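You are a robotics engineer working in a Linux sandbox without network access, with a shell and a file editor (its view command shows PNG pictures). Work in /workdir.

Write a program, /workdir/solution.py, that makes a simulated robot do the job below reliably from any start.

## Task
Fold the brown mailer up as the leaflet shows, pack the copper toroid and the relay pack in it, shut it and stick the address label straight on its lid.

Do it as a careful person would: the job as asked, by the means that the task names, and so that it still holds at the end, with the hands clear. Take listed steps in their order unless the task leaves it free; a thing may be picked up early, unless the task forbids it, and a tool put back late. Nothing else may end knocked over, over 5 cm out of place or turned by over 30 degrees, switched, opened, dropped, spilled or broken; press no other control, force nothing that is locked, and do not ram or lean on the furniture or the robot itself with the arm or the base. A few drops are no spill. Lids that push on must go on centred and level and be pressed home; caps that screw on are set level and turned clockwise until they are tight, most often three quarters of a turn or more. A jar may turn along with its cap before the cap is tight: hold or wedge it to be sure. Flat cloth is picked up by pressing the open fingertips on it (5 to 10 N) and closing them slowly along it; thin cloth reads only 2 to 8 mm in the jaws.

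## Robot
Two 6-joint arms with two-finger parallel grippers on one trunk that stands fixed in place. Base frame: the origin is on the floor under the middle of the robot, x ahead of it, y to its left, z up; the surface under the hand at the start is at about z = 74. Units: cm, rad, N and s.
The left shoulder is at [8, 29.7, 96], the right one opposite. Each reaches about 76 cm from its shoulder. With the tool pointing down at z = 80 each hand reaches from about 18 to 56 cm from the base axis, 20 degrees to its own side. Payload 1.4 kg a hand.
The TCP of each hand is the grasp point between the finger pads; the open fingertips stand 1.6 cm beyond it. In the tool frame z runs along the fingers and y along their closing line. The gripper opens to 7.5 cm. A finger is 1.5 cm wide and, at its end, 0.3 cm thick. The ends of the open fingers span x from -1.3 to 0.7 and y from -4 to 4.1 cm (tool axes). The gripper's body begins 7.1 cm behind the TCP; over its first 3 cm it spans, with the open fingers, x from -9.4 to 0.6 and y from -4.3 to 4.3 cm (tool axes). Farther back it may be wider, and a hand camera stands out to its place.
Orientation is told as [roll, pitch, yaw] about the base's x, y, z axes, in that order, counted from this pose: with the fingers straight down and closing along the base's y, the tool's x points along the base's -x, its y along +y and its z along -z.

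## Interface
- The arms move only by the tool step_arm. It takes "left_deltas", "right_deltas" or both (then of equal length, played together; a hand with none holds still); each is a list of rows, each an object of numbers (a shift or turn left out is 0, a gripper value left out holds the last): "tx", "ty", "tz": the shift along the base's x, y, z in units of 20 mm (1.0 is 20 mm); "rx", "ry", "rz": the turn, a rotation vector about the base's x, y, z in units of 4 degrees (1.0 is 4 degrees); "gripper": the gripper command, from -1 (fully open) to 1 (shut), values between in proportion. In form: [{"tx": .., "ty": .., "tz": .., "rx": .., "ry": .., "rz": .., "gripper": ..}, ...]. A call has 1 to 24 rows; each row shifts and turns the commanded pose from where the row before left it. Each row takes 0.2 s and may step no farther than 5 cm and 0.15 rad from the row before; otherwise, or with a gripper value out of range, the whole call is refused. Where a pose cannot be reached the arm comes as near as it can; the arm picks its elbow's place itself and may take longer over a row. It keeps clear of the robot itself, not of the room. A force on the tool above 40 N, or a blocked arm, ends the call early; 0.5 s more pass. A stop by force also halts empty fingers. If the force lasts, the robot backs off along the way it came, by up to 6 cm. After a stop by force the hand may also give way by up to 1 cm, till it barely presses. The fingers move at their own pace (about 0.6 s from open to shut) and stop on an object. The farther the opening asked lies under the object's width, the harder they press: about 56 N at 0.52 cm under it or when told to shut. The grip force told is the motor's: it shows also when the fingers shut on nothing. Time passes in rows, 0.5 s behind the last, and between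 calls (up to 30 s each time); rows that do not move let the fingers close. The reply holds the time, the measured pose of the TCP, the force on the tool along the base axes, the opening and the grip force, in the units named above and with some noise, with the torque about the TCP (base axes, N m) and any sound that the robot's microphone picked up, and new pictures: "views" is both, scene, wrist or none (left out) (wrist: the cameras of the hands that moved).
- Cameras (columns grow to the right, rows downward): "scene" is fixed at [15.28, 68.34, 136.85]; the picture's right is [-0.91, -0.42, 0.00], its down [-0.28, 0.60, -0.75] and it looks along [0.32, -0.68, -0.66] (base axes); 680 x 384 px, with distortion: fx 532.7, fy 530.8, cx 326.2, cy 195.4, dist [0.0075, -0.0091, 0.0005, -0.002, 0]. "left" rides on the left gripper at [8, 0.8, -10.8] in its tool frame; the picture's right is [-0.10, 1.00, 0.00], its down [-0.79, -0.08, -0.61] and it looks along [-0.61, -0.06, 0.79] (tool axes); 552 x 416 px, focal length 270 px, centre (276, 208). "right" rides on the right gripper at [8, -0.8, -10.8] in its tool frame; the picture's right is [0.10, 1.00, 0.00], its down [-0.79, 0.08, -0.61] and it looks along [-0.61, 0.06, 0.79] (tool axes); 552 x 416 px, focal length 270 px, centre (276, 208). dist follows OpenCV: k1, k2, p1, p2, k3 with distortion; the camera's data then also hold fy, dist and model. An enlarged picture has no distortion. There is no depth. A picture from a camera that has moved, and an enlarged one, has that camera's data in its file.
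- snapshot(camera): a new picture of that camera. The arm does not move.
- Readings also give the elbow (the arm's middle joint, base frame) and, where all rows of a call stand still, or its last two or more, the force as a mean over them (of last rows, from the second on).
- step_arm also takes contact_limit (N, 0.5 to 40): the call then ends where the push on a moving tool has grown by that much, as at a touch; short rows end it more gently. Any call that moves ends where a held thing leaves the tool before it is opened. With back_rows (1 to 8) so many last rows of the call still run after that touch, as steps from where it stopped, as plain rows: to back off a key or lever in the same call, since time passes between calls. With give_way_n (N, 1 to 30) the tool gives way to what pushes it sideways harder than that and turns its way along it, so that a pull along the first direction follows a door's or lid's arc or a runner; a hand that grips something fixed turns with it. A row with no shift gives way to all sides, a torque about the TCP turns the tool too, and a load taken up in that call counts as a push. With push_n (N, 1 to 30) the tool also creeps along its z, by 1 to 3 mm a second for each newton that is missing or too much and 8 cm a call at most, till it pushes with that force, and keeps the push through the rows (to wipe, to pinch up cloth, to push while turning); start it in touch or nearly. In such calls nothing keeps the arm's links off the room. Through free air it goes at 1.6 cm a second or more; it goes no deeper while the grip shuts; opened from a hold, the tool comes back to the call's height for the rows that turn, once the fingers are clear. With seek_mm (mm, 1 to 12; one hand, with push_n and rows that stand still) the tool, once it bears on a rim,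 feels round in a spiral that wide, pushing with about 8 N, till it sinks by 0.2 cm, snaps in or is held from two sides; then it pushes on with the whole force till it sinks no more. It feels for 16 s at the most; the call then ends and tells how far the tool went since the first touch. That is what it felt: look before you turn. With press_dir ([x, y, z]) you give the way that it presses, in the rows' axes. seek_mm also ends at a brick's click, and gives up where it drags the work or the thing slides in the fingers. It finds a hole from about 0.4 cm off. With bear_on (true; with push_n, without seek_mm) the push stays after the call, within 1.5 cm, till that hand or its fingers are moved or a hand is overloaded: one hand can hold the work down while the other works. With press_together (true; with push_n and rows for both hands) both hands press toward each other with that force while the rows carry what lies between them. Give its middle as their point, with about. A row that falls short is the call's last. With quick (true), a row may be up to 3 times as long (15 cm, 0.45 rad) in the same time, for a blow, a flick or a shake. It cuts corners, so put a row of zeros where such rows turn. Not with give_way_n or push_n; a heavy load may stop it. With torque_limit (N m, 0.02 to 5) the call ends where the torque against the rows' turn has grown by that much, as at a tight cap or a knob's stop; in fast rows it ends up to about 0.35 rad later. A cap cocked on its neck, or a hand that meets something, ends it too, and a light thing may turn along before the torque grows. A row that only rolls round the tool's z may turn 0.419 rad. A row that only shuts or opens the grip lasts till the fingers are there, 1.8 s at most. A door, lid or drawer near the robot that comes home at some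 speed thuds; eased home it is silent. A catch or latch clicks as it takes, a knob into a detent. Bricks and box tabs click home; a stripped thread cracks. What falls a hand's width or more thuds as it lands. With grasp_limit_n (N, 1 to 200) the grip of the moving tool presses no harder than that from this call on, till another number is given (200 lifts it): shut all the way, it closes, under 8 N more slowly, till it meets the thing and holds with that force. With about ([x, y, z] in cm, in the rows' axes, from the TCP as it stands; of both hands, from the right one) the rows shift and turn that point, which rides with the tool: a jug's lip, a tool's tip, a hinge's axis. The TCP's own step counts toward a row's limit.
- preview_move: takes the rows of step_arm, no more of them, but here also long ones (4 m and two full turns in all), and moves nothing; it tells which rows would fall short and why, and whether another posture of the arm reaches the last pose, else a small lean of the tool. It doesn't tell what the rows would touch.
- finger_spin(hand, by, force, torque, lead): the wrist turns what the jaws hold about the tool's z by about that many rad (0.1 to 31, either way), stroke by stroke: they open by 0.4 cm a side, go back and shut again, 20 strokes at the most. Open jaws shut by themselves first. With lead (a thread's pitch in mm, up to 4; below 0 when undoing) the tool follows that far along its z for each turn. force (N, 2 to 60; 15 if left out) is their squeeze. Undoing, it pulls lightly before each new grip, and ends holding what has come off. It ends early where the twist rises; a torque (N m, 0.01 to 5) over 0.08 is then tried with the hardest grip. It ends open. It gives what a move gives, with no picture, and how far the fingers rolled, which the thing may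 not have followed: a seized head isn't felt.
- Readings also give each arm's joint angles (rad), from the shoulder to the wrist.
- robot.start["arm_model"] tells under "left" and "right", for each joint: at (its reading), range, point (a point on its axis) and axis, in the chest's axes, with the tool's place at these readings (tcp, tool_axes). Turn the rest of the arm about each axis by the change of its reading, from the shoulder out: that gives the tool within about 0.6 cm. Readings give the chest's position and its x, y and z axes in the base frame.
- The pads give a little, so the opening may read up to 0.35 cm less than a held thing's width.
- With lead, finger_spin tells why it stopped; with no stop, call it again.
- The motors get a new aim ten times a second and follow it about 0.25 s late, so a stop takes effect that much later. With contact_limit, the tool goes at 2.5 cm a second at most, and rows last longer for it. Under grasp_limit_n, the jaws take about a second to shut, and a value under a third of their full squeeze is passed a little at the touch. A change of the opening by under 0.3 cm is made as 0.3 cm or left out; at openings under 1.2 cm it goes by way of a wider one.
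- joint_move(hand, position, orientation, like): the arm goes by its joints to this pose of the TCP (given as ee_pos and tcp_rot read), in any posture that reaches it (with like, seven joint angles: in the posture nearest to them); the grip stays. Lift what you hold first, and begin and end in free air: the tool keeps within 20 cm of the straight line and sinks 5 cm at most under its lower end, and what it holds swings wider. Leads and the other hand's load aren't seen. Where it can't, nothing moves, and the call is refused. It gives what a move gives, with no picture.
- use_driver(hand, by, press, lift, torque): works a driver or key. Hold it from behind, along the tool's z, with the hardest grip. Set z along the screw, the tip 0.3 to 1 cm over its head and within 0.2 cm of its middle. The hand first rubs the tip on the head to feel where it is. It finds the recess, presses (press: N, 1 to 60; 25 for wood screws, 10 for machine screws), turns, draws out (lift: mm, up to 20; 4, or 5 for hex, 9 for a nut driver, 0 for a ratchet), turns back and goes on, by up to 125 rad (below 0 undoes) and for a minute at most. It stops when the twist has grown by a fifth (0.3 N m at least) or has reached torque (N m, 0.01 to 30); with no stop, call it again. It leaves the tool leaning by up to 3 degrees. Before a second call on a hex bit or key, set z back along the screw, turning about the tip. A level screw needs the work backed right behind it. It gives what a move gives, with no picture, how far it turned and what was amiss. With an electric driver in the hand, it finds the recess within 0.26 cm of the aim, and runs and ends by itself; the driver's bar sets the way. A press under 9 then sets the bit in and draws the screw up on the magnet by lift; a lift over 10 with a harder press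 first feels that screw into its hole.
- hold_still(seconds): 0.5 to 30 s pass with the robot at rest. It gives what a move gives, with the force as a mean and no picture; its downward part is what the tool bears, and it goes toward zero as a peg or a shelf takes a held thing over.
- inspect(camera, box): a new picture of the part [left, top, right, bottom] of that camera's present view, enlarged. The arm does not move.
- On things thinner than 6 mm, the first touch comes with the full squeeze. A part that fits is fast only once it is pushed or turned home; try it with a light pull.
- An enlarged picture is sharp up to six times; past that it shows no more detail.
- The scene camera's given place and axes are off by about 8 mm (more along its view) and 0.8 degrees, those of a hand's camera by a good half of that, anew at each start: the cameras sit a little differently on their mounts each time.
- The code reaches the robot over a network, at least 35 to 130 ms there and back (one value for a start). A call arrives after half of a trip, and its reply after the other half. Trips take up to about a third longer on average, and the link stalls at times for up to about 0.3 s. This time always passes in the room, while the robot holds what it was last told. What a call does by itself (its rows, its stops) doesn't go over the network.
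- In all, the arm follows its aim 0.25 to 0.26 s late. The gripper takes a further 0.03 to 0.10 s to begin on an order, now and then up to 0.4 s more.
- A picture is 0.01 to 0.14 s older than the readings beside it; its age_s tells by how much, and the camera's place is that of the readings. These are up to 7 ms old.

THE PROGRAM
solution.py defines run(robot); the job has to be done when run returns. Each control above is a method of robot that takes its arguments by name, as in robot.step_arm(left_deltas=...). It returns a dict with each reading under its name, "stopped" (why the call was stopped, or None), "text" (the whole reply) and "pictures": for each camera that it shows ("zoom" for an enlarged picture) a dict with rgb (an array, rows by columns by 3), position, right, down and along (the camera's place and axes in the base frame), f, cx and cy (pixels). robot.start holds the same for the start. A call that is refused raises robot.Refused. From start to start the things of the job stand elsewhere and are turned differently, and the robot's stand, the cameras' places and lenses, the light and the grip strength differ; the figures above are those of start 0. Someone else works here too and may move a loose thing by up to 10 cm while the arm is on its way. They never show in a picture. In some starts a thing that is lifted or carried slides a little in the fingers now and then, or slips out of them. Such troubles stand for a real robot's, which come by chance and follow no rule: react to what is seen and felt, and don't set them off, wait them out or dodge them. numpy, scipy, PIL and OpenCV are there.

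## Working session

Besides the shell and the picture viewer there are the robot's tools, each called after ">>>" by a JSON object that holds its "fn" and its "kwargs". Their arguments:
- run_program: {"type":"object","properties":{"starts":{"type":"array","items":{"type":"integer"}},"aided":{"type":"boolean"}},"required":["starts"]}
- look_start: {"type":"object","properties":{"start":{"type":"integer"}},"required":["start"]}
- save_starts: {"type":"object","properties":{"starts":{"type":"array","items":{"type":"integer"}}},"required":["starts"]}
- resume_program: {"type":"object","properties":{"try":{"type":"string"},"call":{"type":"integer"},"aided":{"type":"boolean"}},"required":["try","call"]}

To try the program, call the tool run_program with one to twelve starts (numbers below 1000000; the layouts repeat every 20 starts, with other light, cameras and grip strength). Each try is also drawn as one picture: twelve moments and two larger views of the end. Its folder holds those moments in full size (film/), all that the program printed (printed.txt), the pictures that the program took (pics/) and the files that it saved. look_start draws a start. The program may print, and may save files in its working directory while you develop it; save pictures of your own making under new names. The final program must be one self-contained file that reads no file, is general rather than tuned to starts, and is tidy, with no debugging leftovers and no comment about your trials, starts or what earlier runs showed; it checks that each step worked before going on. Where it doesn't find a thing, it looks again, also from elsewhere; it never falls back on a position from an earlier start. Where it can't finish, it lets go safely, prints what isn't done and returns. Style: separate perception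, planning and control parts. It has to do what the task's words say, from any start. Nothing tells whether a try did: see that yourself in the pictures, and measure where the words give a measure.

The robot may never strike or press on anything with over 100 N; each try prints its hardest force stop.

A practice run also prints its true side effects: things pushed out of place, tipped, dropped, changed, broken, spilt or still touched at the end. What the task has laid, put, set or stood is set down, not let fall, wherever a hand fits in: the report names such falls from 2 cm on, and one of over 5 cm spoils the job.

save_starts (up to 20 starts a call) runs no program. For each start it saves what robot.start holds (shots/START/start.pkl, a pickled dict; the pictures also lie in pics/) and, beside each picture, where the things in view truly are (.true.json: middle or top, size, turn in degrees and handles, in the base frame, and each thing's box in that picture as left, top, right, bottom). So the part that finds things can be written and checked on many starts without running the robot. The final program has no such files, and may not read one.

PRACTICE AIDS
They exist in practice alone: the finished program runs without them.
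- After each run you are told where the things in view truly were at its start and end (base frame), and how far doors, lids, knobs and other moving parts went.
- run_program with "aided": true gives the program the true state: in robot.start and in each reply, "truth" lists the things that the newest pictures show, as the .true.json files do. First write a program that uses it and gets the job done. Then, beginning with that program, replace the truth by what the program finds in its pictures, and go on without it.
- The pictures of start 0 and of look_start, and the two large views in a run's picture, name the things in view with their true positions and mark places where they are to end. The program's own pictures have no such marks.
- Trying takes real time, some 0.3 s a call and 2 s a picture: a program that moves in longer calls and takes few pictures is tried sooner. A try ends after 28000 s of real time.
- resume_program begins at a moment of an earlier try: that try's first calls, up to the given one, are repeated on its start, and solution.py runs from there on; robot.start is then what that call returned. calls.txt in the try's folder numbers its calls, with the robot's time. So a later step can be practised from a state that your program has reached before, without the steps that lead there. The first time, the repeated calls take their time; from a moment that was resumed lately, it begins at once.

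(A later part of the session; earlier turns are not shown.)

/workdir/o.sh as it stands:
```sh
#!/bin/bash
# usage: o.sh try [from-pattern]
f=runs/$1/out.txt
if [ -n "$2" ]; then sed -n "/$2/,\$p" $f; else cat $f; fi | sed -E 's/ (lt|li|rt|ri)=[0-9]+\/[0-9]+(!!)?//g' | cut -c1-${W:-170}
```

```bash
cd /workdir && cat src/22_tracking.py && cat src/45_watching.py
```

```text
# ---------------------------------------------------------------- perception: the mailer's edges


class Outline:
    """Points along the edges of the mailer's panels."""

    def __init__(self, spacing=0.4):
        points, outward, panel = [], [], []
        for index, (_, _, _, corners) in enumerate(PANELS.values()):
            for a, b in zip(corners, np.roll(corners, -1, 0)):
                count = max(1, int(np.linalg.norm(b - a) / spacing))
                points += [a + (b - a) * (i + 0.5) / count for i in range(count)]
                outward += [np.cross(unit(b - a), Z)] * count
                panel += [index] * count
        self.points, self.outward, self.panel = np.array(points), np.array(outward), np.array(panel)
        self.carries = np.array([[name in family(hinge) for hinge in HINGES] for name in PANEL_NAMES])


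OUTLINE = Outline()


class Model:
    """The mailer at a pose and a set of hinge angles."""

    def __init__(self, box, angles):
        local = panel_poses(angles)
        self.poses = np.array([box @ local[name] for name in PANEL_NAMES])
        own = self.poses[OUTLINE.panel]
        self.points = np.einsum("nij,nj->ni", own[:, :3, :3], OUTLINE.points) + own[:, :3, 3]
        self.outward, self.faces = np.einsum("nij,nj->ni", own[:, :3, :3], OUTLINE.outward), own[:, :3, 2]

    def first_hit(self, eye, rays):
        """For each ray, the depth at which it first meets a panel (inf for none), and that panel's normal."""
        nearest, normals = np.full(len(rays), np.inf), np.zeros_like(rays)
        for t, (_, _, _, corners) in zip(self.poses, PANELS.values()):
            start, way = (eye - t[:3, 3]) @ t[:3, :3], rays @ t[:3, :3]
            depth = (CARD / 2 - start[2]) / np.where(np.abs(way[:, 2]) < 1e-9, 1e-9, way[:, 2])
            spots = (start + depth[:, None] * way)[:, :2]
            near = np.flatnonzero((depth > 0) & (depth < nearest)
                                  & np.all((spots > corners.min(0)[:2]) & (spots < corners.max(0)[:2]), 1))
            hit = near[inside_polygon(corners, spots[near])] if len(near) else near
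            nearest[hit], normals[hit] = depth[hit], t[:3, 2]
        return nearest, normals

    def jacobian(self, belief, chosen, gradients):
        """Rows for residuals with these gradients at some outline points, over the mailer's part of the state."""
        points = self.points[chosen]
        rows = np.zeros((len(points), len(belief.mean)))
        rows[:, belief.part["box"]] = np.c_[gradients, np.cross(points - self.poses[0, :3, 3], gradients)]
        for j, name in enumerate(HINGES):
            _, pivot, axis, _ = PANELS[name]
            t = self.poses[j + 1]
            lever = np.cross(points - apply(t, pivot), gradients) @ (t[:3, :3] @ axis)
            rows[:, belief.hinge(name)] = lever * OUTLINE.carries[OUTLINE.panel[chosen], j]
        return rows


class Edges:
    """The outline points that a picture should show as an edge, with their pixels and outward normals there."""

    def __init__(self, picture, model, among=slice(None)):
        self.picture, self.model, eye = picture, model, picture.pose[:3, 3]
        chosen = np.arange(len(model.points))[among]
        depth = apply(inv(picture.pose), model.points[chosen])[:, 2]
        pixels = picture.project(model.points[chosen])
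        chosen, depth, pixels = (a[(depth > 3) & np.all((pixels > 3) & (pixels < picture.size - 4), 1)] for a in (chosen, depth, pixels))
        points, outward, faces = model.points[chosen], model.outward[chosen], model.faces[chosen]
        tangents = picture.project(points + 0.05 * np.cross(faces, outward)) - pixels
        normals = tangents[:, ::-1] * [1, -1] / (np.linalg.norm(tangents, axis=1, keepdims=True) + 1e-9)
        normals *= np.sign(np.sum(normals * (picture.project(points + 0.05 * outward) - pixels), 1))[:, None]
        scale = picture.f / depth
        probes = pixels + normals * scale[:, None] * vec(0, 0.1, 0.5)[:, None, None]
        hits, behind = model.first_hit(eye, picture.rays(probes.reshape(-1, 2)))
        hits, behind = hits.reshape(3, -1), behind.reshape(3, -1, 3)
        skyline = np.isinf(hits[1:]).all(0)
        stands_out = (hits[1] > depth + 1) | (np.abs(np.sum(behind[2] * faces, 1)) < 0.85)
        keep = skyline | ((hits[0] > depth - 0.3) & (hits[2] > depth - 1) & np.isfinite(hits[2]) & stands_out)
        self.chosen, self.pixels, self.normals, self.scale, self.skyline = (a[keep] for a in (chosen, pixels, normals, scale, skyline))

    def across(self, image, offsets, border=0.0):
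        """An image's values at these offsets (pixels) along each normal."""
        if not len(self.chosen):
            return np.zeros((0, np.shape(offsets)[-1]))
        return sample(image.astype(np.float32), self.pixels[:, None] + self.normals[:, None] * offsets[..., None], border)

    def strengths(self, reach):
        """Offsets, and at each how clear an edge the picture has there (1 is barely clear), where it is not hidden."""
        picture, offsets = self.picture, np.arange(-reach - 2, reach + 2.1, 0.5)
        warmth, light = self.across(picture.warmth, offsets, np.nan), self.across(np.log(picture.colours.light), offsets, np.nan)
        hidden = self.across(picture.colours.hidden, offsets, 1.0) > 0
        cooler = np.nan_to_num(warmth[:, :-4] - warmth[:, 4:]) * (warmth[:, 4:] < 0.3) / 0.07
        shaded = np.nan_to_num(np.abs(light[:, :-4] - light[:, 4:])) * (np.minimum(warmth[:, :-4], warmth[:, 4:]) > 0.36) / 0.12
        clear = ~(hidden[:, :-4] | hidden[:, 4:])
        return offsets[2:-2], np.where(self.skyline[:, None], cooler, np.minimum(shaded, 5)) * clear, clear[:, clear.shape[1] // 2]

    def matches(self, reach):
        """For the points with a clear edge within reach: their places in these arrays, and that edge's offset."""
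        offsets, strengths, seen = self.strengths(reach)
        rows = np.arange(len(strengths))
        best = np.clip(np.argmax(strengths * np.exp(-0.5 * (offsets / reach) ** 2), 1), 2, len(offsets) - 3)
        near = np.maximum(np.stack([strengths[rows, best + k] for k in range(-2, 3)], 1), 0)
        good = np.flatnonzero((strengths[rows, best] > 1) & seen & (self.skyline | (reach <= 12)))
        return good, (offsets[best] + 0.5 * (near @ np.arange(-2, 3)) / (near.sum(1) + 1e-9))[good]

    def support(self):
        """Evidence for the edges being where they are drawn, less that of the table showing inside them."""
        offsets, strengths, seen = self.strengths(3)
        found = np.clip(strengths * np.exp(-0.5 * (offsets / 3) ** 2) / 1.5, 0, 1).max(1, initial=0)
        bare = self.across(self.picture.colours.pale, -0.3 * self.scale[:, None])[:, 0] * self.skyline
        beyond = self.across(self.picture.colours.pale, 0.4 * self.scale[:, None])[:, 0]
        return np.sum((found - np.where(self.skyline & (beyond == 0), 0.1, 0.35) - bare) * seen)

    def contradictions(self, table):
        """How many probes beside the silhouette show table for card or card for table, and how many tell either."""
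        colours, sides = self.picture.colours, self.scale[:, None] * [-0.6, 1.2]
        pale, brown = self.across(colours.pale, sides) > 0.5, self.across(colours.brown, sides) > 0.5
        outside = np.isinf(self.model.first_hit(self.picture.pose[:3, 3], self.picture.rays(self.pixels + self.normals * sides[:, 1:]))[0])
        inside = np.isfinite(self.model.first_hit(self.picture.pose[:3, 3], self.picture.rays(self.pixels + self.normals * sides[:, :1]))[0])
        ground = self.picture.on_level(self.pixels + self.normals * sides[:, 1:], TABLE_Z)
        telling = (inside & outside & self.skyline & table.shows_bare(ground) & (self.picture.rays(self.pixels)[:, 2] < 0) & (pale | brown).all(1))
        return vec(np.sum(telling & (pale[:, 0] | brown[:, 1])), np.sum(telling))


def fit_mailer(belief, pictures, reaches=(20, 12, 8, 5, 3, 3)):
    """Updates the belief from these pictures; returns the number of edge points that agree."""
    prior, precision = belief.mean.copy(), np.linalg.inv(belief.cov)
    for reach in reaches:
        model, rows, misses, trust = Model(belief.box, belief.angles), [], [], []
        for picture in pictures:
            camera, pivot = belief.place_camera(picture)
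            edges = Edges(picture, model)
            good, offsets = edges.matches(reach)
            chosen = edges.chosen[good]
            gradients = picture.gradients(model.points[chosen], edges.normals[good])
            rows.append(model.jacobian(belief, chosen, gradients)
                        - np.c_[gradients, np.cross(model.points[chosen] - pivot, gradients)] @ camera)
            misses.append(offsets)
            trust.append(np.where(edges.skyline[good], 1, 0.15) * min(1.0, (14 / np.median(np.r_[edges.scale, 1])) ** 2))
        rows, misses, trust = np.vstack(rows), np.concatenate(misses), np.concatenate(trust)
        step, sigma = np.zeros_like(prior), max(reach / 4, 0.8)
        for width in (reach / 2, reach / 4, reach / 5, reach / 5):
            weights = trust / (1 + ((misses - rows @ step) / width) ** 2) / sigma ** 2
            information = precision + rows.T @ (rows * weights[:, None])
            step = np.linalg.solve(information, rows.T @ (weights * misses) + precision @ (prior - belief.mean))
        belief.mean = belief.mean + step
    belief.cov = np.linalg.inv(information)
    for picture in pictures:
        belief.place_camera(picture)
    return int(np.sum(np.abs(misses - rows @ step) < 1))


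def fit_blank(belief, pictures):
    """Whether these pictures show the flat blank; fits the belief to them, one after the other."""
    frame = find_blank(pictures)
    if frame is not None:
        belief.put(frame, 2.5, 10)
        for picture in pictures:
            for hand in HANDS:
                belief.hand_moved(hand)
            fit_mailer(belief, [picture], (40, 28, 18, 12, 8, 5, 3, 3))
        for picture in pictures:
            belief.place_camera(picture)
    return frame is not None


def search_hinge(belief, pictures, name):
    """Sets a hinge's angle to the one that these pictures bear out best, with a slight liking for the expected one."""
    expected, (_, pivot, axis, _) = belief.angles[name], PANELS[name]
    carried = OUTLINE.carries[OUTLINE.panel, HINGES.index(name)] & (np.linalg.norm(np.cross(OUTLINE.points - pivot, axis), axis=1) > 0.4)

    def score(angle):
        model = Model(belief.box, {**belief.angles, name: angle})
        return sum(Edges(picture, model, carried).support() for picture in pictures) - 4 * min(1.0, abs(angle - expected) / rad(30))

    step = 2 if len(family(name)) > 2 else 3
    belief.expect(name, deg(max(rad(np.arange(-6, 116, step)), key=score)), 3)


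def reassess(belief, pictures, hinges):
    """Fits the mailer to the pictures when these hinges may stand at any angle."""
    trial = belief.copy()
    fit_mailer(trial, pictures)
    for name in hinges:
        search_hinge(trial, pictures, name)
        belief.expect(name, deg(trial.angles[name]), 3)
    fit_mailer(belief, pictures)


def relocate(belief, pictures, span=13.0):
    """Moves the mailer to where the pictures show card within its silhouette and table around it, if that is elsewhere."""
    box, model = belief.box, Model(belief.box, belief.angles)
    shifts = np.arange(-span, span + 0.1, 1.0)
    frames = np.array([box @ level(x, y, yaw, 0) for yaw in rad(np.arange(-45, 46, 5)) for x in shifts for y in shifts] + [box])
    scores = np.zeros(len(frames))
    for picture in pictures:
        edges = Edges(picture, model)
        evidence = np.float32(picture.colours.brown * 1.0 - picture.colours.pale)
        pixels, normals, scale = (a[edges.skyline][::3] for a in (edges.pixels, edges.normals, edges.scale))
        for beyond in (-0.8, 0.8, 2.0) if len(pixels) else ():
            points = picture.pose[:3, 3] + picture.rays(pixels + normals * beyond * scale[:, None]) * (picture.f / scale)[:, None]
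            moved = apply(inv(box), points) @ np.swapaxes(frames[:, :3, :3], 1, 2) + frames[:, None, :3, 3]
            scores += sample(evidence, picture.project(moved)).sum(1) * (1 if beyond < 0 else -0.5)
    best = frames[np.argmax(scores)]
    if scores[-1] < 0.8 * scores.max():
        belief.put(best, 1.0, 4)


def out_of_place(belief, pictures, table):
    """Whether these pictures contradict the mailer's believed silhouette."""
    model = Model(belief.box, belief.angles)
    against, telling = sum(Edges(picture, model).contradictions(table) for picture in pictures)
    return against > 8 + 0.4 * telling
# ---------------------------------------------------------------- control: looking

ITEMS = (RELAY, TOROID)


class Watcher:
    """Takes the cameras to where they are needed, and keeps track of where things are."""

    def __init__(self, rig):
        self.rig, self.belief, self.room, self.arms = rig, rig.belief, rig.room, rig.arms
        self.scene = Picture(rig.robot.start["pictures"]["scene"], "scene")
        self.places, self.label, self.locked = {}, None, set()

    @property
    def table(self):
        return self.room.things["table"]

    def note_item(self, item, frame):
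        self.places[item], self.room.things[item.name] = frame, item.block(frame)

    def forget_item(self, item):
        self.places.pop(item, None)
        self.room.things.pop(item.name, None)

    def note_label(self, frame):
        self.label, self.room.things["feeder"] = frame, feeder_block(frame)

    def pictures(self, *hands):
        for hand in hands:
            self.belief.hand_moved(hand)
        return [self.rig.picture(hand) for hand in hands]

    def close_up(self, source, points):
        """An enlarged picture of the part of a camera's view that holds these points, or None if they are outside it."""
        view = self.scene if source == "scene" else self.rig.wrap_picture(self.rig.robot.start["pictures"][source], source)
        self.belief.place_camera(view)
        pixels = view.project(points)
        half = view.size / 2 * np.clip((np.ptp(pixels, axis=0) / view.size).max(), 0.17, 1)
        middle = (pixels.min(0) + pixels.max(0)) / 2
        if np.any(np.abs(middle - view.size / 2) > view.size / 2):
            return None
        middle = np.clip(middle, half, view.size - half)
        return self.rig.picture(source, np.r_[middle - half, middle + half])

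    def tour(self, shift):
        """Pictures of the whole table from both hands."""
        pictures = []
        for poses in survey_poses(shift):
            self.rig.travel(dict.fromkeys(HANDS, 0), **poses)
            pictures += self.pictures(*HANDS)
        return pictures

    def on_table(self, point):
        return self.table.edge < point[0] < 80 and abs(point[1]) < 55

    def find_mounts(self):
        """Learns where each camera sits on its hand from the fingertips, as two close-ups with different grounds show them."""
        seen = {hand: [] for hand in HANDS}
        for poses in itertools.chain(survey_poses(4), survey_poses(0), [{hand: rest_pose(hand) for hand in HANDS}]):
            self.rig.travel(dict.fromkeys(seen, OPEN), **poses)
            for hand in list(seen):
                arm = self.arms[hand]
                mount = find_fingertips(self.rig.picture(hand, [156, 115, 396, 245]), arm.mount) if arm.opening > OPEN - 0.1 else None
                if mount is not None and any(gap(mount, other)[0] < 0.12 for other in seen[hand]):
                    arm.mount = mount
                    del seen[hand]
                elif mount is not None:
                    seen[hand].append(mount)
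            if not seen:
                break

    def survey(self):
        """Finds the flat blank, the table's bounds, the items and the label."""
        for shift in (0, 4, 2, 6):
            self.belief.forget()
            self.room.things.clear()
            seen = self.tour(shift)
            pictures = [self.rig.picture("scene")] + seen
            if not fit_blank(self.belief, pictures):
                continue
            self.room.things["table"] = Table(seen, self.belief.box)
            label, frames = find_label(seen, self.table.edge), [item.find(pictures, self.on_table) for item in ITEMS]
            if any(frame is None for frame in frames + [label]) or out_of_place(self.belief, seen, self.table):
                continue
            self.note_label(label)
            for item, frame in zip(ITEMS, frames):
                self.note_item(item, frame)
            self.table.clear(np.min([thing.distance(TABLE_GRID) for thing in self.room.without("table").things.values()], 0) < 3)
            return
        raise Trouble("the things of the job were not all found")

    def calibrate(self):
        """Learns the arms' errors from varied views of the flat blank."""
        middle = np.clip(self.belief.box[:3, 3], [34, -8, TABLE_Z], [42, 8, TABLE_Z])
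        for hand in HANDS:
            for tool in calibration_poses(self.room, hand, middle):
                self.visit(hand, tool)
                self.look(hand)

    def look(self, *hands):
        """Refines the mailer's pose from where these hands are."""
        pictures, before = self.pictures(*hands), self.belief.copy()
        fit_mailer(self.belief, pictures)
        if out_of_place(self.belief, pictures, self.table):
            self.belief.take_over(before)
            raise Trouble("the mailer is not where it was")

    def overview(self):
        """Pictures of the whole mailer: from both hands, and from the scene camera if it has it in view."""
        self.rig.travel(dict.fromkeys(HANDS, 0), **vantages(self.room, self.belief.box, self.belief.angles))
        points = apply(self.belief.box, mailer_points(self.belief.angles))
        scene = self.close_up("scene", np.vstack([points + 5 * way for way in (X, -X, Y, -Y, Z)]))
        return self.pictures(*HANDS) + ([] if scene is None else [scene])

    def observe(self, hinges=()):
        """Measures the mailer anew, when these of its hinges may have come to any angle."""
        free = [name for name in HINGES if name not in self.locked]
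        self.belief.loosen([self.belief.hinge(name) for name in free], rad(1.5))
        self.belief.nudged(0.15, 0.7)
        pictures, before = self.overview(), self.belief.copy()
        reassess(self.belief, pictures, [name for name in free if name in hinges])
        flat = all(angle < rad(30) for angle in before.angles.values())
        for search in ([], free, free):
            if not out_of_place(self.belief, pictures[:2], self.table):
                break
            self.belief.take_over(before)
            self.belief.nudged(1, 4)
            if flat and search and (frame := find_blank(pictures := self.tour(0))) is not None:
                self.belief.put(frame, 2, 6)
            relocate(self.belief, pictures[:2])
            pictures = self.overview()
            reassess(self.belief, pictures, [name for name in free if name in hinges or name in search])
        if out_of_place(self.belief, pictures[:2], self.table):
            raise Trouble("the mailer was not found again")
        for item, place in list(self.places.items()):
            frame = item.find(pictures, lambda point: np.linalg.norm(point - place[:3, 3]) < 13)
            if frame is not None and gap(frame, place)[0] > 2:
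                self.note_item(item, frame)

    def sight_item(self, item, hand):
        """Whether a hand's camera shows an item near its noted place; notes the new one."""
        place = self.places[item][:3, 3]
        frame = item.find(self.pictures(hand), lambda point: np.linalg.norm(point - place) < 13)
        if frame is not None:
            self.note_item(item, frame)
        return frame is not None

    def search_item(self, item):
        """Looks all over the table for an item."""
        self.forget_item(item)
        for shift in (0, 4):
            frame = item.find(self.tour(shift) + [self.rig.picture("scene")], self.on_table)
            if frame is not None:
                return self.note_item(item, frame)
        raise Trouble(f"the {item.name} was not found")

    def vantage(self, hand, frame, bearings, elevations, distances):
        """A pose from which a hand sees a frame's origin; the bearings count from its x."""
        card = apply(self.belief.box, mailer_points(self.belief.angles))
        return vantage(self.room, hand, frame[:3, 3], yaw_of(frame) + rad(np.array(bearings)), elevations, distances, card)

    def visit(self, hand, tool):
        self.rig.travel({hand: 0}, **{hand: tool, OTHER[hand]: rest_pose(OTHER[hand])})

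    def over_lid(self, hand):
        return self.vantage(hand, self.belief.box @ LABEL_PLACE, 90 - SIDES[hand] * vec(90, 105, 75, 120, 140), (50, 42, 58), (26, 30))

    def visit_any(self, vantage):
        """Takes the hand that has the more room for it to its vantage; returns that hand."""
        tools = {hand: vantage(hand) for hand in HANDS}
        hand = max(HANDS, key=lambda hand: min(1.4, self.room.leeway(hand, self.room.postures(hand, tools[hand], OPEN))))
        self.visit(hand, tools[hand])
        return hand

    def contents(self):
        """The items that are seen to lie in the open mailer."""
        hand = self.visit_any(lambda hand: self.vantage(hand, self.belief.box, SIDES[hand] * vec(20, 0, 40, 60, 90) - 90, (72, 66, 60), (30, 27)))
        picture, = self.pictures(hand)
        return [item for item in ITEMS if item.lies_in(picture, self.belief.box)]

    def label_on_lid(self):
        hand = self.visit_any(self.over_lid)
        self.look(hand)
        label = self.sight_label(hand, self.belief.box @ LABEL_PLACE)
        if label is None:
            raise Trouble("the label is not on the lid")
        return label

    def sight_label(self, hand, frame, ranging=False, least=0.6):
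        """The label's pose as a hand's camera shows it near a frame, or None if less than a share of its outline is seen."""
        picture = self.close_up(hand, apply(frame, 2 * LABEL_HALF * np.array([X, -X, Y, -Y])))
        found, share = (None, 0) if picture is None else fit_label(picture, frame, ranging)
        return found if share > least else None

    def find_label_again(self):
        """Measures the label on its feeder from nearby; if it is not there, looks all over the table."""
        for shift in (None, 0, 4):
            label = self.label if shift is None else find_label(self.tour(shift), self.table.edge)
            if label is not None:
                self.note_label(label)
                self.visit("right", self.vantage("right", label, (-90, -65, -115, -40, -140, 0, 180), (55, 65, 45), (25, 29)))
                label = self.sight_label("right", label)
                if label is not None:
                    return self.note_label(label)
        raise Trouble("the label was not found")
```

```bash
cd /workdir && cat src/40_control.py
```

```text
# ---------------------------------------------------------------- control

JOINT_FRICTION = rad([0.42, 0.45, 0.5, 0.88, 1.0, 0.9])  # how far each joint trails its command without a load
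LOAD_FRICTION = vec(0.15, 0.16, 0.165, 0.06, 0.1, 0.1)  # the share of its load that adds to that
SAG = 0.04  # the share of the arm's weight that the motors leave uncarried
JOINT_DELAY = vec(0, 0, 0, 0.9, 0.9, 0.8)  # rows by which the wrist follows later than the arm


class Arm:
    """One arm: turns true tool poses into commands, with its errors and friction allowed for."""

    def __init__(self, start, hand, belief):
        self.hand, self.belief = hand, belief
        self.kinematics = Kinematics(start, hand)
        self.drive, self.trim, self.lead = np.zeros((3, 6))
        self.width, self.lost = OPEN, False
        self.read(start)
        self.command = self.reading
        self.aim = self.q
        self.mount = inv(self.reading) @ Picture(start["pictures"][hand], hand).read

    def read(self, reply):
        self.reading = read_pose(reply, self.hand)
        self.q = self.kinematics.solve(self.reading, self.kinematics.angles(reply))[0]
        self.opening = reply[self.hand + "_grip_width"]

    def forget_command(self):
        self.command, self.aim = self.reading, self.q

    def basis(self, q):
        return error_basis(self.kinematics, q, self.drive)

    def true_pose(self, q):
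        return twisted(self.kinematics.chain(q)[0], self.belief.arm_error(self.hand, self.basis(q)))

    @property
    def tool(self):
        return self.true_pose(self.q)

    @property
    def goal(self):
        return self.true_pose(self.aim)

    def shortfalls(self):
        """By how much each joint's error keeps the two fingertips from their aims."""
        tool, points, axes = self.kinematics.chain(self.q)
        tips = apply(tool, [[0, s * self.width / 2, TIP] for s in (-1, 1)])
        return np.hstack([np.cross(axes, tip - points) for tip in tips]) * (self.aim - self.q)[:, None] / math.sqrt(2)

    @property
    def miss(self):
        return np.linalg.norm(self.shortfalls().sum(0))

    def weight(self, q):
        """By how much the arm's own weight would bend its joints."""
        return -100 * gravity_torques(*self.kinematics.chain(q)) / self.kinematics.STIFFNESS

    def joints_for(self, target, seed):
        """Joint readings at which the tool is truly at the target, and the miss in cm."""
        q = seed
        for _ in range(2):
            error = self.belief.arm_error(self.hand, self.basis(q))
            q, miss = self.kinematics.solve(twisted(target, -error), q)
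        return q, miss

    def correct(self):
        """Sets the leads so that the joints that are most to blame take out part of the last move's error."""
        error, shares = self.aim - self.q, self.shortfalls()
        off = shares @ unit(shares.sum(0)) > max(0.04, self.miss / 4)
        onward = np.clip(self.trim + 0.6 * error, -rad(1), rad(1))
        backward = -0.3 * np.sign(error) * (JOINT_FRICTION + LOAD_FRICTION * np.abs(self.weight(self.aim)))
        self.trim = np.where(off, np.where(error * self.drive > 0, onward, backward), self.trim)
        self.drive = np.where(off, np.sign(error), self.drive)

    def course(self, path):
        """The joint angles from the present aim through a list of steps."""
        angles = [self.aim]
        for step in path:
            q, miss = self.joints_for(step.target, angles[-1])
            if miss > 0.3:
                raise Trouble(f"out of the {self.hand} arm's reach")
            angles.append(q)
        return angles

    def rows(self, path, angles):
        """The commands for a list of steps and their course, and one more in which the wrist comes to rest."""
        moves = np.diff(angles + angles[-1:] * 2, axis=0)
        ahead = JOINT_DELAY * (moves[:-1] + moves[1:]) / 2
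        ahead[0] += JOINT_DELAY * moves[0] / 2
        rows = []
        for step, q, extra in zip(path + path[-1:], angles[1:] + angles[-1:], ahead):
            self.width = self.width if step.width is None else step.width
            rows.append(self.row(q, step.force, step.at, extra))
        return rows

    def row(self, q, force=None, at=None, ahead=0.0):
        """The next command on the way to these joint angles, while pushing with a force."""
        lead = np.zeros(6) if force is None else self.kinematics.lead(q, force, at)
        drive = np.clip(self.drive + (q - self.aim + 0.2 * (lead - self.lead)) / rad(0.05), -1, 1)
        self.trim = np.where(drive * self.drive > 0, self.trim, 0) * np.exp(-np.abs(q - self.aim) / rad(15))
        self.drive, self.aim, self.lead = drive, q, lead
        weight = self.weight(q)
        friction = JOINT_FRICTION + LOAD_FRICTION * np.abs(weight + lead)
        q = q + 0.92 * drive * friction + SAG * weight + self.trim + lead + ahead
        target = self.kinematics.chain(np.clip(q, *(self.kinematics.limits + [0.004, -0.004]).T))[0]
        distance, angle = gap(self.command, target)
        target = blend(self.command, target, min(1.0, 4.9 / max(distance, 1e-9), 0.148 / max(angle, 1e-9)))
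        shift = (target[:3, 3] - self.command[:3, 3]) / 2
        turn = deg(rotvec(target[:3, :3] @ self.command[:3, :3].T)) / 4
        self.command = target
        row = dict(zip(("tx", "ty", "tz", "rx", "ry", "rz"), map(float, np.r_[shift, turn])))
        row["gripper"] = float(np.clip(1 - 2 * self.width / OPEN, -1, 1))
        return row


class Rig:
    """The robot: both arms and the cameras."""

    def __init__(self, robot):
        self.robot, self.belief = robot, Belief()
        self.arms = {hand: Arm(robot.start, hand, self.belief) for hand in HANDS}
        self.room = Room({hand: arm.kinematics for hand, arm in self.arms.items()}, self.belief)
        self.reply, self.clicks = robot.start, 0

    def send(self, rows, **options):
        """One call; returns the number of rows that were played."""
        self.reply = self.robot.step_arm(**{hand + "_deltas": r for hand, r in rows.items()}, **options)
        for arm in self.arms.values():
            arm.read(self.reply)
        self.clicks += "click" in str(self.reply.get("heard"))
        stop = self.reply["stopped"]
        for hand in rows if stop else ():
            self.arms[hand].forget_command()
        if "out of reach" in self.reply["text"]:
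            for hand in rows:
                self.arms[hand].lost = True
            self.room.caution = min(self.room.caution + 0.4, 1.6)
            raise Trouble("a move fell short")
        if not stop:
            return len(next(iter(rows.values())))
        if "left the tool" not in stop:
            raise Trouble("a hand was stopped")
        row = re.search(r"row (\d+)", stop)
        return int(row[1]) if row else 1

    def play(self, paths, **options):
        """Plays lists of steps, one for each hand, together."""
        first, count = 0, max(map(len, paths.values()))
        while first < count:
            part = range(first, min(first + 23, count))
            steps = {hand: [path[min(i, len(path) - 1)] for i in part] for hand, path in paths.items()}
            courses = {hand: self.arms[hand].course(path) for hand, path in steps.items()}
            played = self.send({hand: self.arms[hand].rows(steps[hand], courses[hand]) for hand in paths}, **options)
            first += min(played, len(part)) if not self.reply["stopped"] else max(1, min(played, len(part)) - 1)

    def grip(self, hand, width, limit=200):
        """Moves only the fingers, with a limit to their force, and waits for them."""
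        self.arms[hand].width = width
        self.send({hand: [{"gripper": 1 - 2 * width / OPEN}] * 2}, grasp_limit_n=limit)

    def reset_command(self, hand):
        """In free air: has the robot take the hand's present pose for its command."""
        self.reply = self.robot.joint_move(hand=hand, position=self.reply[hand + "_ee_pos"], orientation=self.reply[hand + "_tcp_rot"],
                                           like=self.reply[hand + "_joint angles"])
        self.arms[hand].forget_command()
        self.arms[hand].read(self.reply)
        self.arms[hand].lost = False

    def line(self, start, end, speed=2.5, **step):
        distance, angle = gap(start, end)
        count = max(1, math.ceil(max(distance / speed, angle / min(0.1, speed * 0.06))))
        return [Step(blend(start, end, (i + 1) / count), **step) for i in range(count)]

    def go(self, speed=2.5, width=None, force=None, rest=0, **targets):
        """Straight moves of one or both hands."""
        self.play({hand: self.line(self.arms[hand].goal, target, speed, width=width, force=force)
                   + [Step(target, width, force)] * rest for hand, target in targets.items()})

    def follow(self, route, widths):
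        """Moves through a list of joint angles for each hand, at the greatest allowed pace; the fingers move on the way."""
        stages = [stage for start, end in zip(route, route[1:]) for stage in sweep(self.room, start, end, 3.5, 0.11)]
        moved = [hand for hand in HANDS if hand in widths or any(np.any(way[hand] != route[0][hand]) for way in route)]
        if moved:
            self.play({hand: [Step(stage[hand], widths.get(hand) if index >= len(stages) // 3 else None)
                              for index, stage in enumerate(stages)] for hand in moved})

    def rise(self, hand, height):
        now = {other: self.room.postures(other, arm.goal).q for other, arm in self.arms.items()}
        self.follow([now, {**now, hand: lifted(self.room, hand, self.arms[hand].goal, height)}], {})

    def travel(self, widths=None, **targets):
        """Takes one or both hands through free air to these poses."""
        for hand in targets:
            if self.arms[hand].lost:
                self.reset_command(hand)
        card = apply(self.belief.box, mailer_points(self.belief.angles))
        jaws = {hand: (arm.width, (widths or {}).get(hand, arm.width)) for hand, arm in self.arms.items()}
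        if any(self.room.postures(hand, tool).margin < 0 for hand, tool in targets.items()):
            raise Trouble("a place is out of reach")
        route = plan_route(self.room, {hand: arm.goal for hand, arm in self.arms.items()}, targets, jaws, card)
        self.follow(route, widths or {})

    def settle(self, *hands, within=0.12, tries=4):
        """In free air: corrects the hands until their fingertips are where they were sent."""
        for _ in range(tries):
            arms = [self.arms[hand] for hand in hands if self.arms[hand].miss > within]
            if not arms:
                break
            for arm in arms:
                arm.correct()
            self.send({arm.hand: [arm.row(arm.aim) for _ in range(2)] for arm in arms})

    def wrap_picture(self, data, source):
        picture = Picture(data, source)
        if source != "scene":
            arm = self.arms[source]
            picture.tool, picture.basis, picture.mount = arm.reading, arm.basis(arm.q), arm.mount
            picture.opening = arm.opening
        self.belief.place_camera(picture)
        return picture

    def picture(self, source, box=None):
        if box is None:
            return self.wrap_picture(self.robot.snapshot(camera=source)["pictures"][source], source)
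        reply = self.robot.inspect(camera=source, box=[int(v) for v in box])
        return self.wrap_picture(reply["pictures"]["zoom"], source)
```

```bash
cd /workdir && python3 su.py 133 | cut -c1-900
```

```text
== 80 t561 real721 cpu117 | calibr@21 | cleari@47 | cleari@69 | cleari@92 | front@96 mv 14 | front@130 23 | front@147 81 | back@160 mv mv <<a move fell short>> | back@185 mv <<the fingers did not catch the edge>> | back@221 <<the fingers did not catch the edge>> | back@241 <<the fingers did not catch the edge>> | back@261 <<the fingers did not catch the edge>> | back@282 <<the fingers did not catch the edge>> | back@302 <<the fingers did not catch the edge>> | back@321 <<the fingers did not catch the edge>> | back@338 <<the fingers did not catch the edge>> | back@357 <<back: it did not work out in several tries>>
== 81 t382 real440 cpu42 | calibr@20 | cleari@44 | cleari@69 | front@73 mv 0 mv <<the fingers did not catch the edge>> | front@125 <<the fingers did not catch the edge>> | front@144 | front@159 <<the fingers did not catch the edge>> | front@176 <<the fingers did not catch the edge>> | front@195 <<the fingers did not catch the edge>> | front@211 <<the fingers did not catch the edge>> | front@230 | front@249 13 | front@266 <<front: it did not work out in several tries>>
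== 83 t332 real667 cpu191 | calibr@16 | cleari@42 | cleari@61 | front@65 0/84 | back@80 mv mv <<the mailer is not where it was>> | back@102 mv <<the mailer is not where it was>> | back@112 mv <<the mailer is not where it was>> | back@122 mv <<the mailer is not where it was>> | back@132 mv <<the mailer is not where it was>> | back@142 mv <<the mailer is not where it was>> | back@152 mv mv <<the mailer is not where it was>> | back@177 mv <<the mailer is not where it was>> | back@189 mv <<the mailer is not where it was>> | back@199 <<back: it did not work out in several tries>>
== 84 t438 real675 cpu128 | calibr@20 | cleari@48 | front@52 mv 3 | front@83 16 | front@99 81 | back@112 mv mv | back@171 mv | back@201 <<no clear way for the hands>> | back@208 <<no clear way for the hands>> | back@215 <<no clear way for the hands>> | back@222 <<no clear way for the hands>> | back@229 <<no clear way for the hands>> | back@236 <<no clear way for the hands>> | back@243 <<no clear way for the hands>> | back@250 <<back: it did not work out in several tries>>
== 85 t964 real1175 cpu105 | calibr@36 | cleari@58 | cleari@83 | front@87 | front@106 | front@122 13 | front@141 <<out of the left arm's reach>> 22 | front@161 81 | back@174 mv | back@215 | back@232 | rbe@252 84 | lbe@278 87 | lfe@301 89 | rfe@318 86 | back@334 | rroll@352 <<the right wall's tab did not click>> | back@396 | rroll@413 <<the right wall's tab did not click>> | rroll@446 <<the right wall's tab did not click>> | rroll@480 mv <<the right wall's tab did not click>> | rroll@525 <<the right wall's tab did not click>> | rroll@557 <<rolling: it did not work out in several tries>>
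== 86 t1048 real1229 cpu120 | calibr@16 | cleari@38 | cleari@63 | cleari@88 | front@92 <<the fingers did not catch the edge>> | front@111 mv <<the fingers did not catch the edge>> | front@145 | front@164 14 | front@182 23 | front@199 80 | back@212 | back@243 | back@263 mv | rbe@297 91 | lbe@321 86 | lfe@341 88 | rfe@361 87 | back@379 | rroll@398 <<the right wall's tab did not click>> | back@443 | rroll@460 <<the right wall's tab did not click>> | rroll@492 mv <<the right wall's tab did not click>> | rroll@539 <<the right wall's tab did not click>> | rroll@574 <<the right wall's tab did not click>> | rroll@609 <<rolling: it did not work out in several tries>>
== 87 t602 real683 cpu82 | calibr@18 | cleari@42 | cleari@62 | cleari@81 | front@85 mv mv 3 | front@139 14 | front@156 23 | front@173 80 | back@186 mv <<the fingers did not catch the edge>> | back@221 <<the fingers did not catch the edge>> | back@242 <<the fingers did not catch the edge>> | back@262 <<the fingers did not catch the edge>> | back@281 <<the fingers did not catch the edge>> | back@300 <<the fingers did not catch the edge>> | back@319 <<the fingers did not catch the edge>> | back@340 <<the fingers did not catch the edge>> | back@361 <<the fingers did not catch the edge>> | back@380 <<back: it did not work out in several tries>>
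== 91 t1392 real1559 cpu175 | calibr@21 | cleari@49 | cleari@75 | front@79 mv mv | front@125 | front@142 <<a move fell short>> | front@160 mv 13 | front@193 23 | front@213 80 | back@226 <<the fingers did not catch the edge>> | back@246 | back@279 <<the fingers did not catch the edge>> | back@300 <<the fingers did not catch the edge>> | back@321 | back@353 mv | back@385 mv <<the mailer is not where it was>> | back@411 mv | rbe@444 86 | lbe@470 86 | lfe@496 89 | rfe@514 88 | back@530 | rroll@546 <<a move fell short>> | back@584 | rroll@600 mv <<the right wall's tab did not click>> | rroll@656 <<the right wall's tab did not click>> | rroll@698 <<the right wall's tab did not click>> | rroll@742 <<the right wall's tab did not click>> | rroll@785 <<rolling: it did not work out in several tries>>
== 95 t1296 real1649 cpu359 | calibr@18 | cleari@44 | cleari@64 | cleari@89 | front@93 5 | front@112 15 | front@132 23 | front@152 80 | back@165 <<the fingers did not catch the edge>> | back@186 | back@217 | back@234 | rbe@254 95 | lbe@278 87 | lfe@298 88 | rfe@318 88 | back@336 | rroll@353 | rroll@388 | relay@421 <<the relay pack slipped from the fingers>> | conten@443 | relay@449 | conten@485 | copper@491 | conten@516 | rg@522 89 | lg@542 mv 90 | tuck@577 57 | lid@598 52 | lid@640 <<there is no room for the hands>> 52 | lid@647 <<there is no room for the hands>> 52 | lid@654 <<there is no room for the hands>> 52 | lid@661 <<there is no room for the hands>> 52 | lid@668 <<lid: it did not work out in several tries>>
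== 97 t1028 real1137 cpu123 | calibr@18 | cleari@46 | cleari@70 | front@74 <<the fingers did not catch the edge>> | front@90 13 | front@109 22 | front@126 16 | front@139 81 | back@152 mv <<the fingers did not catch the edge>> | back@186 | back@215 | back@234 | rbe@254 87 | lbe@277 89 | lfe@299 88 | rfe@318 87 | back@336 | rroll@354 | rroll@385 mv | relay@432 <<the fingers missed the relay pack>> | conten@448 | relay@454 | conten@487 | copper@493 | conten@519 | rg@525 <<the mailer is not where it was>> | rg@540 <<the mailer is not where it was>> | rg@558 <<the mailer is not where it was>> | rg@574 <<the mailer is not where it was>> | rg@591 <<the mailer is not where it was>> | rg@607 <<right wing: it did not work out in several tries>>
== 99 t1156 real1266 cpu140 | calibr@18 | cleari@46 | cleari@68 | cleari@86 | front@90 mv <<the fingers did not catch the edge>> | front@120 <<the fingers did not catch the edge>> | front@139 3 | front@158 <<a move fell short>> 3 | front@177 <<the fingers did not catch the edge>> 3 | front@196 14 | front@213 23 | front@231 80 | back@244 mv | back@287 mv | back@319 mv | rbe@351 90 | lbe@377 88 | lfe@397 86 | rfe@415 88 | back@434 | rroll@452 | rroll@484 mv | relay@533 | conten@557 | copper@563 | conten@584 | rg@590 mv <<the mailer is not where it was>> | rg@621 <<the mailer is not where it was>> | rg@639 <<the mailer is not where it was>> | rg@656 <<the mailer is not where it was>> | rg@674 <<the mailer is not where it was>> | rg@692 <<right wing: it did not work out in several tries>>
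== 114 t811 real927 cpu88 | calibr@16 | cleari@42 | cleari@59 | front@63 14 | front@82 23 | front@100 80 | back@113 | back@138 | back@156 | rbe@176 90 | lbe@201 89 | lfe@222 88 | rfe@240 88 | back@257 | rroll@274 | rroll@310 | relay@340 | conten@360 | copper@366 | conten@391 | rg@397 <<the mailer is not where it was>> | rg@414 <<the mailer is not where it was>> | rg@430 <<the mailer is not where it was>> | rg@446 <<the mailer is not where it was>> | rg@461 <<the mailer is not where it was>> | rg@478 <<right wing: it did not work out in several tries>>
```

```bash
cd /workdir && for s in 85 95 99 114; do echo == $s; W=230 ./o.sh 133_start$s "TASK rolling" | awk '/TASK (relay|copper)/{exit}1' | grep -v "^     at" | head -32; done
```

```text
== 85
TASK rolling call 352 t 633 real 759 cpu 72
  look[356] box [ 38.1   0.8 -96.1] err [ 0.1 -0.7 -1.1] lt=1/-1 rt=1/-4!!
  look[358] box [ 38.1   0.6 -95.1] err [ 0.  -1.  -1.1] lt=1/-1 rt=1/-5!!
     under[362] r tip [19.4 -1.5  1.1] w 0.00 f [2.5, -4.4, -5.0]  
     curled[371] r tip [7.9 0.2 1.8] w 2.39 f [0.2, 1.5, 4.7]  rfe=89 ri=83 ro=88 rt=80 lfe=89 rbe=89 front=86 lbe=87 back=78
     light[374] r tip [8.3 0.2 1.8] w 0.90 f [-0.3, 0.5, -7.4]  
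     stroked[375] r tip [8.3 0.1 0.9] w 0.92 f [-1.3, 0.4, 11.9]  
     light[378] r tip [8.3 0.1 1.8] w 0.92 f [2.1, -1.2, -0.4]  
     stroked[379] r tip [ 8.3 -0.   0.9] w 0.92 f [0.3, -0.2, 12.4]  
     light[382] r tip [8.3 0.2 2.1] w 0.92 f [0.5, 0.6, 0.7]  
     stroked[383] r tip [8.4 0.2 1.1] w 0.92 f [-2.2, 0.6, 11.2]  
rolling: the right wall's tab did not click
     trouble: lfe=89 front=87 ri=65 rfe=86 rt=43 lbe=87 ro=51 rbe=84 back=78 ['roll', 'roll', 'seat_tab']
  obs[396] box [ 39.    0.9 -95.9] err [ 0.2 -0.7 -0.9] front=81/81 lfe=89/90 ro=51/113!! rbe=84/83 rfe=86/88
TASK uprighting call 396 t 707 real 860 cpu 78
  look[400] box [ 39.    0.9 -95.9] err [ 0.2 -0.7 -0.9] lt=1/-1
  look[403] box [ 38.8   0.8 -95.2] err [ 0.  -0.8 -0.2] lt=1/-1
     pushed[406] r tip [ 5.5  3.9 16.4] w 0.00 f [10.6, -0.5, -0.8]  
  obs[413] box [ 38.9   0.9 -96. ] err [ 0.1 -0.7 -1. ] front=81/80 lfe=89/89 ro=50/111!! rbe=84/83 rfe=86/88
TASK rolling call 413 t 742 real 897 cpu 81
  look[417] box [ 38.9   0.9 -96. ] err [ 0.1 -0.7 -1. ] lt=1/-1 ro=50/111!!
  look[419] box [ 38.9   0.7 -95.2] err [ 0.1 -0.9 -1.2] ro=50/111!!
     under[423] r tip [19.  -1.9  1. ] w 0.00 f [3.9, -3.8, -4.3]  
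     curled[432] r tip [ 9.2 -0.   1.5] w 2.44 f [0.0, 0.6, 5.8]  rfe=90 ri=82 lfe=89 ro=5 front=86 rbe=86 rt=93 lbe=87 back=75
     light[435] r tip [8.3 0.  1.4] w 0.28 f [1.0, 2.1, -5.0]  
rolling: the right wall's tab did not click
     trouble: lfe=89 front=86 rfe=86 ri=62 lbe=87 ro=15 rt=55 rbe=84 back=74 ['roll', 'roll', 'seat_tab']
  obs[446] box [ 39.8   1.  -95.7] err [ 0.1 -0.7 -1.7] front=81/77 lfe=89/89 ro=15/106!! rbe=84/84 rfe=86/88
TASK rolling call 446 t 792 real 963 cpu 86
  look[450] box [ 39.8   1.  -95.6] err [ 0.1 -0.7 -1.6] front=81/78 ro=15/106!!
  look[453] box [ 39.7   1.1 -94.8] err [ 0.1 -0.7 -0.8] ro=15/106!!
     under[457] r tip [19.  -1.9  0.9] w 0.00 f [3.0, -2.6, -4.2]  
== 95
TASK rolling call 353 t 623 real 714 cpu 66
  look[357] box [ 37.1 -10.1 -95.4] err [0.7 1.2 1.6] lo=0/2 lt=0/-4 ro=0/2 ri=0/-6!!
  look[359] box [ 37.1 -10.2 -94.1] err [0.6 0.9 1.9] lo=0/2 lt=0/-4 ri=0/-4
     under[363] r tip [19.4 -1.7  0.6] w 0.00 f [3.7, -6.7, -4.3]  
     curled[372] r tip [7.5 0.4 2. ] w 2.47 f [-0.1, 3.2, 5.1]  ri=80 ro=88 rfe=89 rt=85 rbe=89 lfe=88 front=87 lbe=87 back=79
     light[375] r tip [7.8 0.5 2. ] w 0.91 f [0.6, 1.1, -7.7]  
     stroked[376] r tip [7.9 0.4 0.9] w 0.96 f [0.5, 1.3, 7.9]  
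     light[379] r tip [ 8.  -0.2  1.9] w 0.91 f [-0.2, -0.4, 0.5]  
   [380] heard: click
     stroked[380] r tip [ 8.1 -0.1  0.5] w 0.94 f [-2.8, 0.1, 15.0]  
  obs[388] box [ 37.9  -9.8 -95. ] err [0.7 1.1 1. ] front=88/89 lfe=88/88
TASK rolling call 388 t 679 real 790 cpu 70
  look[392] box [ 37.9  -9.8 -94.9] err [0.7 1.1 1.1] lt=0/-3
  look[396] box [ 37.9  -9.5 -94.5] err [0.7 1.4 1.5] lt=0/-3
     under[400] l tip [-19.7  -1.5   0.6] w 0.00 f [5.2, 2.6, -5.4]  
     curled[409] l tip [-7.5  0.6  2.1] w 2.39 f [0.5, -4.0, 5.1]  li=61 lo=88 lfe=89 lt=98 lbe=89 front=88
     light[412] l tip [-8.1  0.6  2.2] w 0.91 f [-0.2, 0.2, -5.3]  
   [413] heard: click
     stroked[413] l tip [-8.1  0.3  0.8] w 0.96 f [1.4, -1.7, 10.0]  
  obs[421] box [ 38.4 -10.  -96.1] err [0.7 1.2 0.9]
== 99
TASK rolling call 452 t 790 real 889 cpu 102
  look[456] box [ 37.5   6.4 -84.5] err [-1.5 -0.1  0.5] lo=0/3 lt=0/-2 li=0/-2 lfe=86/90 ro=0/3 rt=0/-4
  look[459] box [ 37.4   6.5 -85.3] err [-1.7  0.2 -0.3] ro=0/3 rt=0/-4
     under[463] l tip [-19.8  -1.5   0.9] w 0.00 f [2.6, 8.7, -5.4]  
     curled[472] l tip [-7.6  0.3  2.1] w 2.44 f [-1.8, -1.5, 4.5]  li=78 lo=88 lfe=89 lt=84 lbe=89 rfe=88 front=88 rbe=90 back=78
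     light[475] l tip [-8.2  0.4  2.1] w 0.92 f [0.2, -0.4, -6.6]  
   [476] heard: click
     stroked[476] l tip [-8.1  0.2  1.3] w 0.96 f [-0.7, -0.6, 11.4]  
  obs[484] box [ 37.9   6.4 -84.6] err [-1.5  0.   0.4] front=88/87 rbe=90/89 rfe=88/88
TASK rolling call 484 t 840 real 955 cpu 106
  move [ 37.9   6.4 -84.6] -> [ 37.5   9.  -92. ]
  look[488] box [ 37.9   6.4 -84.6] err [-1.5  0.   0.4]
  obs[498] box [ 37.4   8.6 -92.3] err [-1.6  0.1 -0.3] front=88/90 rfe=88/88
  look[502] box [ 37.4   8.6 -92.3] err [-1.6  0.1 -0.3] rt=0/-3
  look[504] box [ 37.5   8.3 -92.2] err [-1.9 -0.2 -0.2] TILT 1 rt=0/-5!!
     under[508] r tip [19.7 -1.6  0.6] w 0.00 f [0.0, -5.0, 2.1]  
     curled[517] r tip [7.4 0.4 2. ] w 2.48 f [-2.0, 0.3, 4.5]  ri=61 ro=88 rfe=89 rt=98 rbe=89 front=88
     light[520] r tip [8.1 0.4 2.3] w 0.86 f [-1.4, -0.8, -6.3]  
     stroked[521] r tip [8.  0.  1.9] w 0.86 f [-1.1, 0.3, 16.4]  
     light[524] r tip [8.2 0.2 2.1] w 0.92 f [1.3, -0.6, -1.3]  
   [525] heard: click
     stroked[525] r tip [ 8.1 -0.2  1.5] w 0.96 f [-3.8, -4.0, 16.7]  
  obs[533] box [ 37.7   8.5 -92.1] err [-1.6 -0.1 -0.1]
== 114
TASK rolling call 274 t 508 real 573 cpu 59
  look[278] box [ 38.4   2.2 -87.5] err [-0.4 -0.2  0.5] ro=0/2 ri=0/-6!!
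  look[281] box [ 38.4   1.8 -87.4] err [-0.6 -0.5  0.6] ri=0/-4
     under[285] r tip [19.6 -1.5  1. ] w 0.00 f [4.6, -5.7, -4.2]  
     curled[294] r tip [7.6 0.4 2.2] w 2.38 f [-0.6, 2.0, 5.1]  ro=88 ri=83 rfe=89 rt=83 rbe=89 lfe=88 front=86 lbe=89 back=79
     light[297] r tip [7.8 0.4 2.3] w 0.93 f [0.8, 3.6, -6.0]  
     stroked[298] r tip [7.8 0.3 1.3] w 0.96 f [-0.8, 1.7, 11.4]  
     light[301] r tip [7.9 0.  1.9] w 0.93 f [0.3, 0.2, 0.0]  
   [302] heard: click
     stroked[302] r tip [ 8.  -0.3  0.5] w 0.93 f [1.5, 1.4, 10.6]  
  obs[310] box [ 39.    2.4 -87.2] err [-0.5 -0.1 -0.2] front=88/89 lfe=87/89
TASK rolling call 310 t 566 real 671 cpu 63
  look[313] box [ 39.    2.4 -87.1] err [-0.5 -0.1 -0.1]
  look[315] box [ 39.1   2.7 -86.7] err [-0.7  0.1  0.3]
     under[319] l tip [-19.5  -1.2   0.8] w 0.00 f [3.5, 6.4, -4.6]  
     curled[328] l tip [-7.2  0.4  2.2] w 2.38 f [-0.9, -1.4, 5.1]  li=61 lo=88 lfe=89 lt=98 lbe=89 front=88
     light[331] l tip [-7.8  0.5  2.4] w 0.90 f [-0.6, 1.0, -4.6]  
   [332] heard: click
     stroked[332] l tip [-7.8  0.3  1. ] w 0.96 f [1.0, -0.3, 10.0]  
  obs[340] box [ 39.5   2.2 -87.5] err [-0.5 -0.1  0.5]
```

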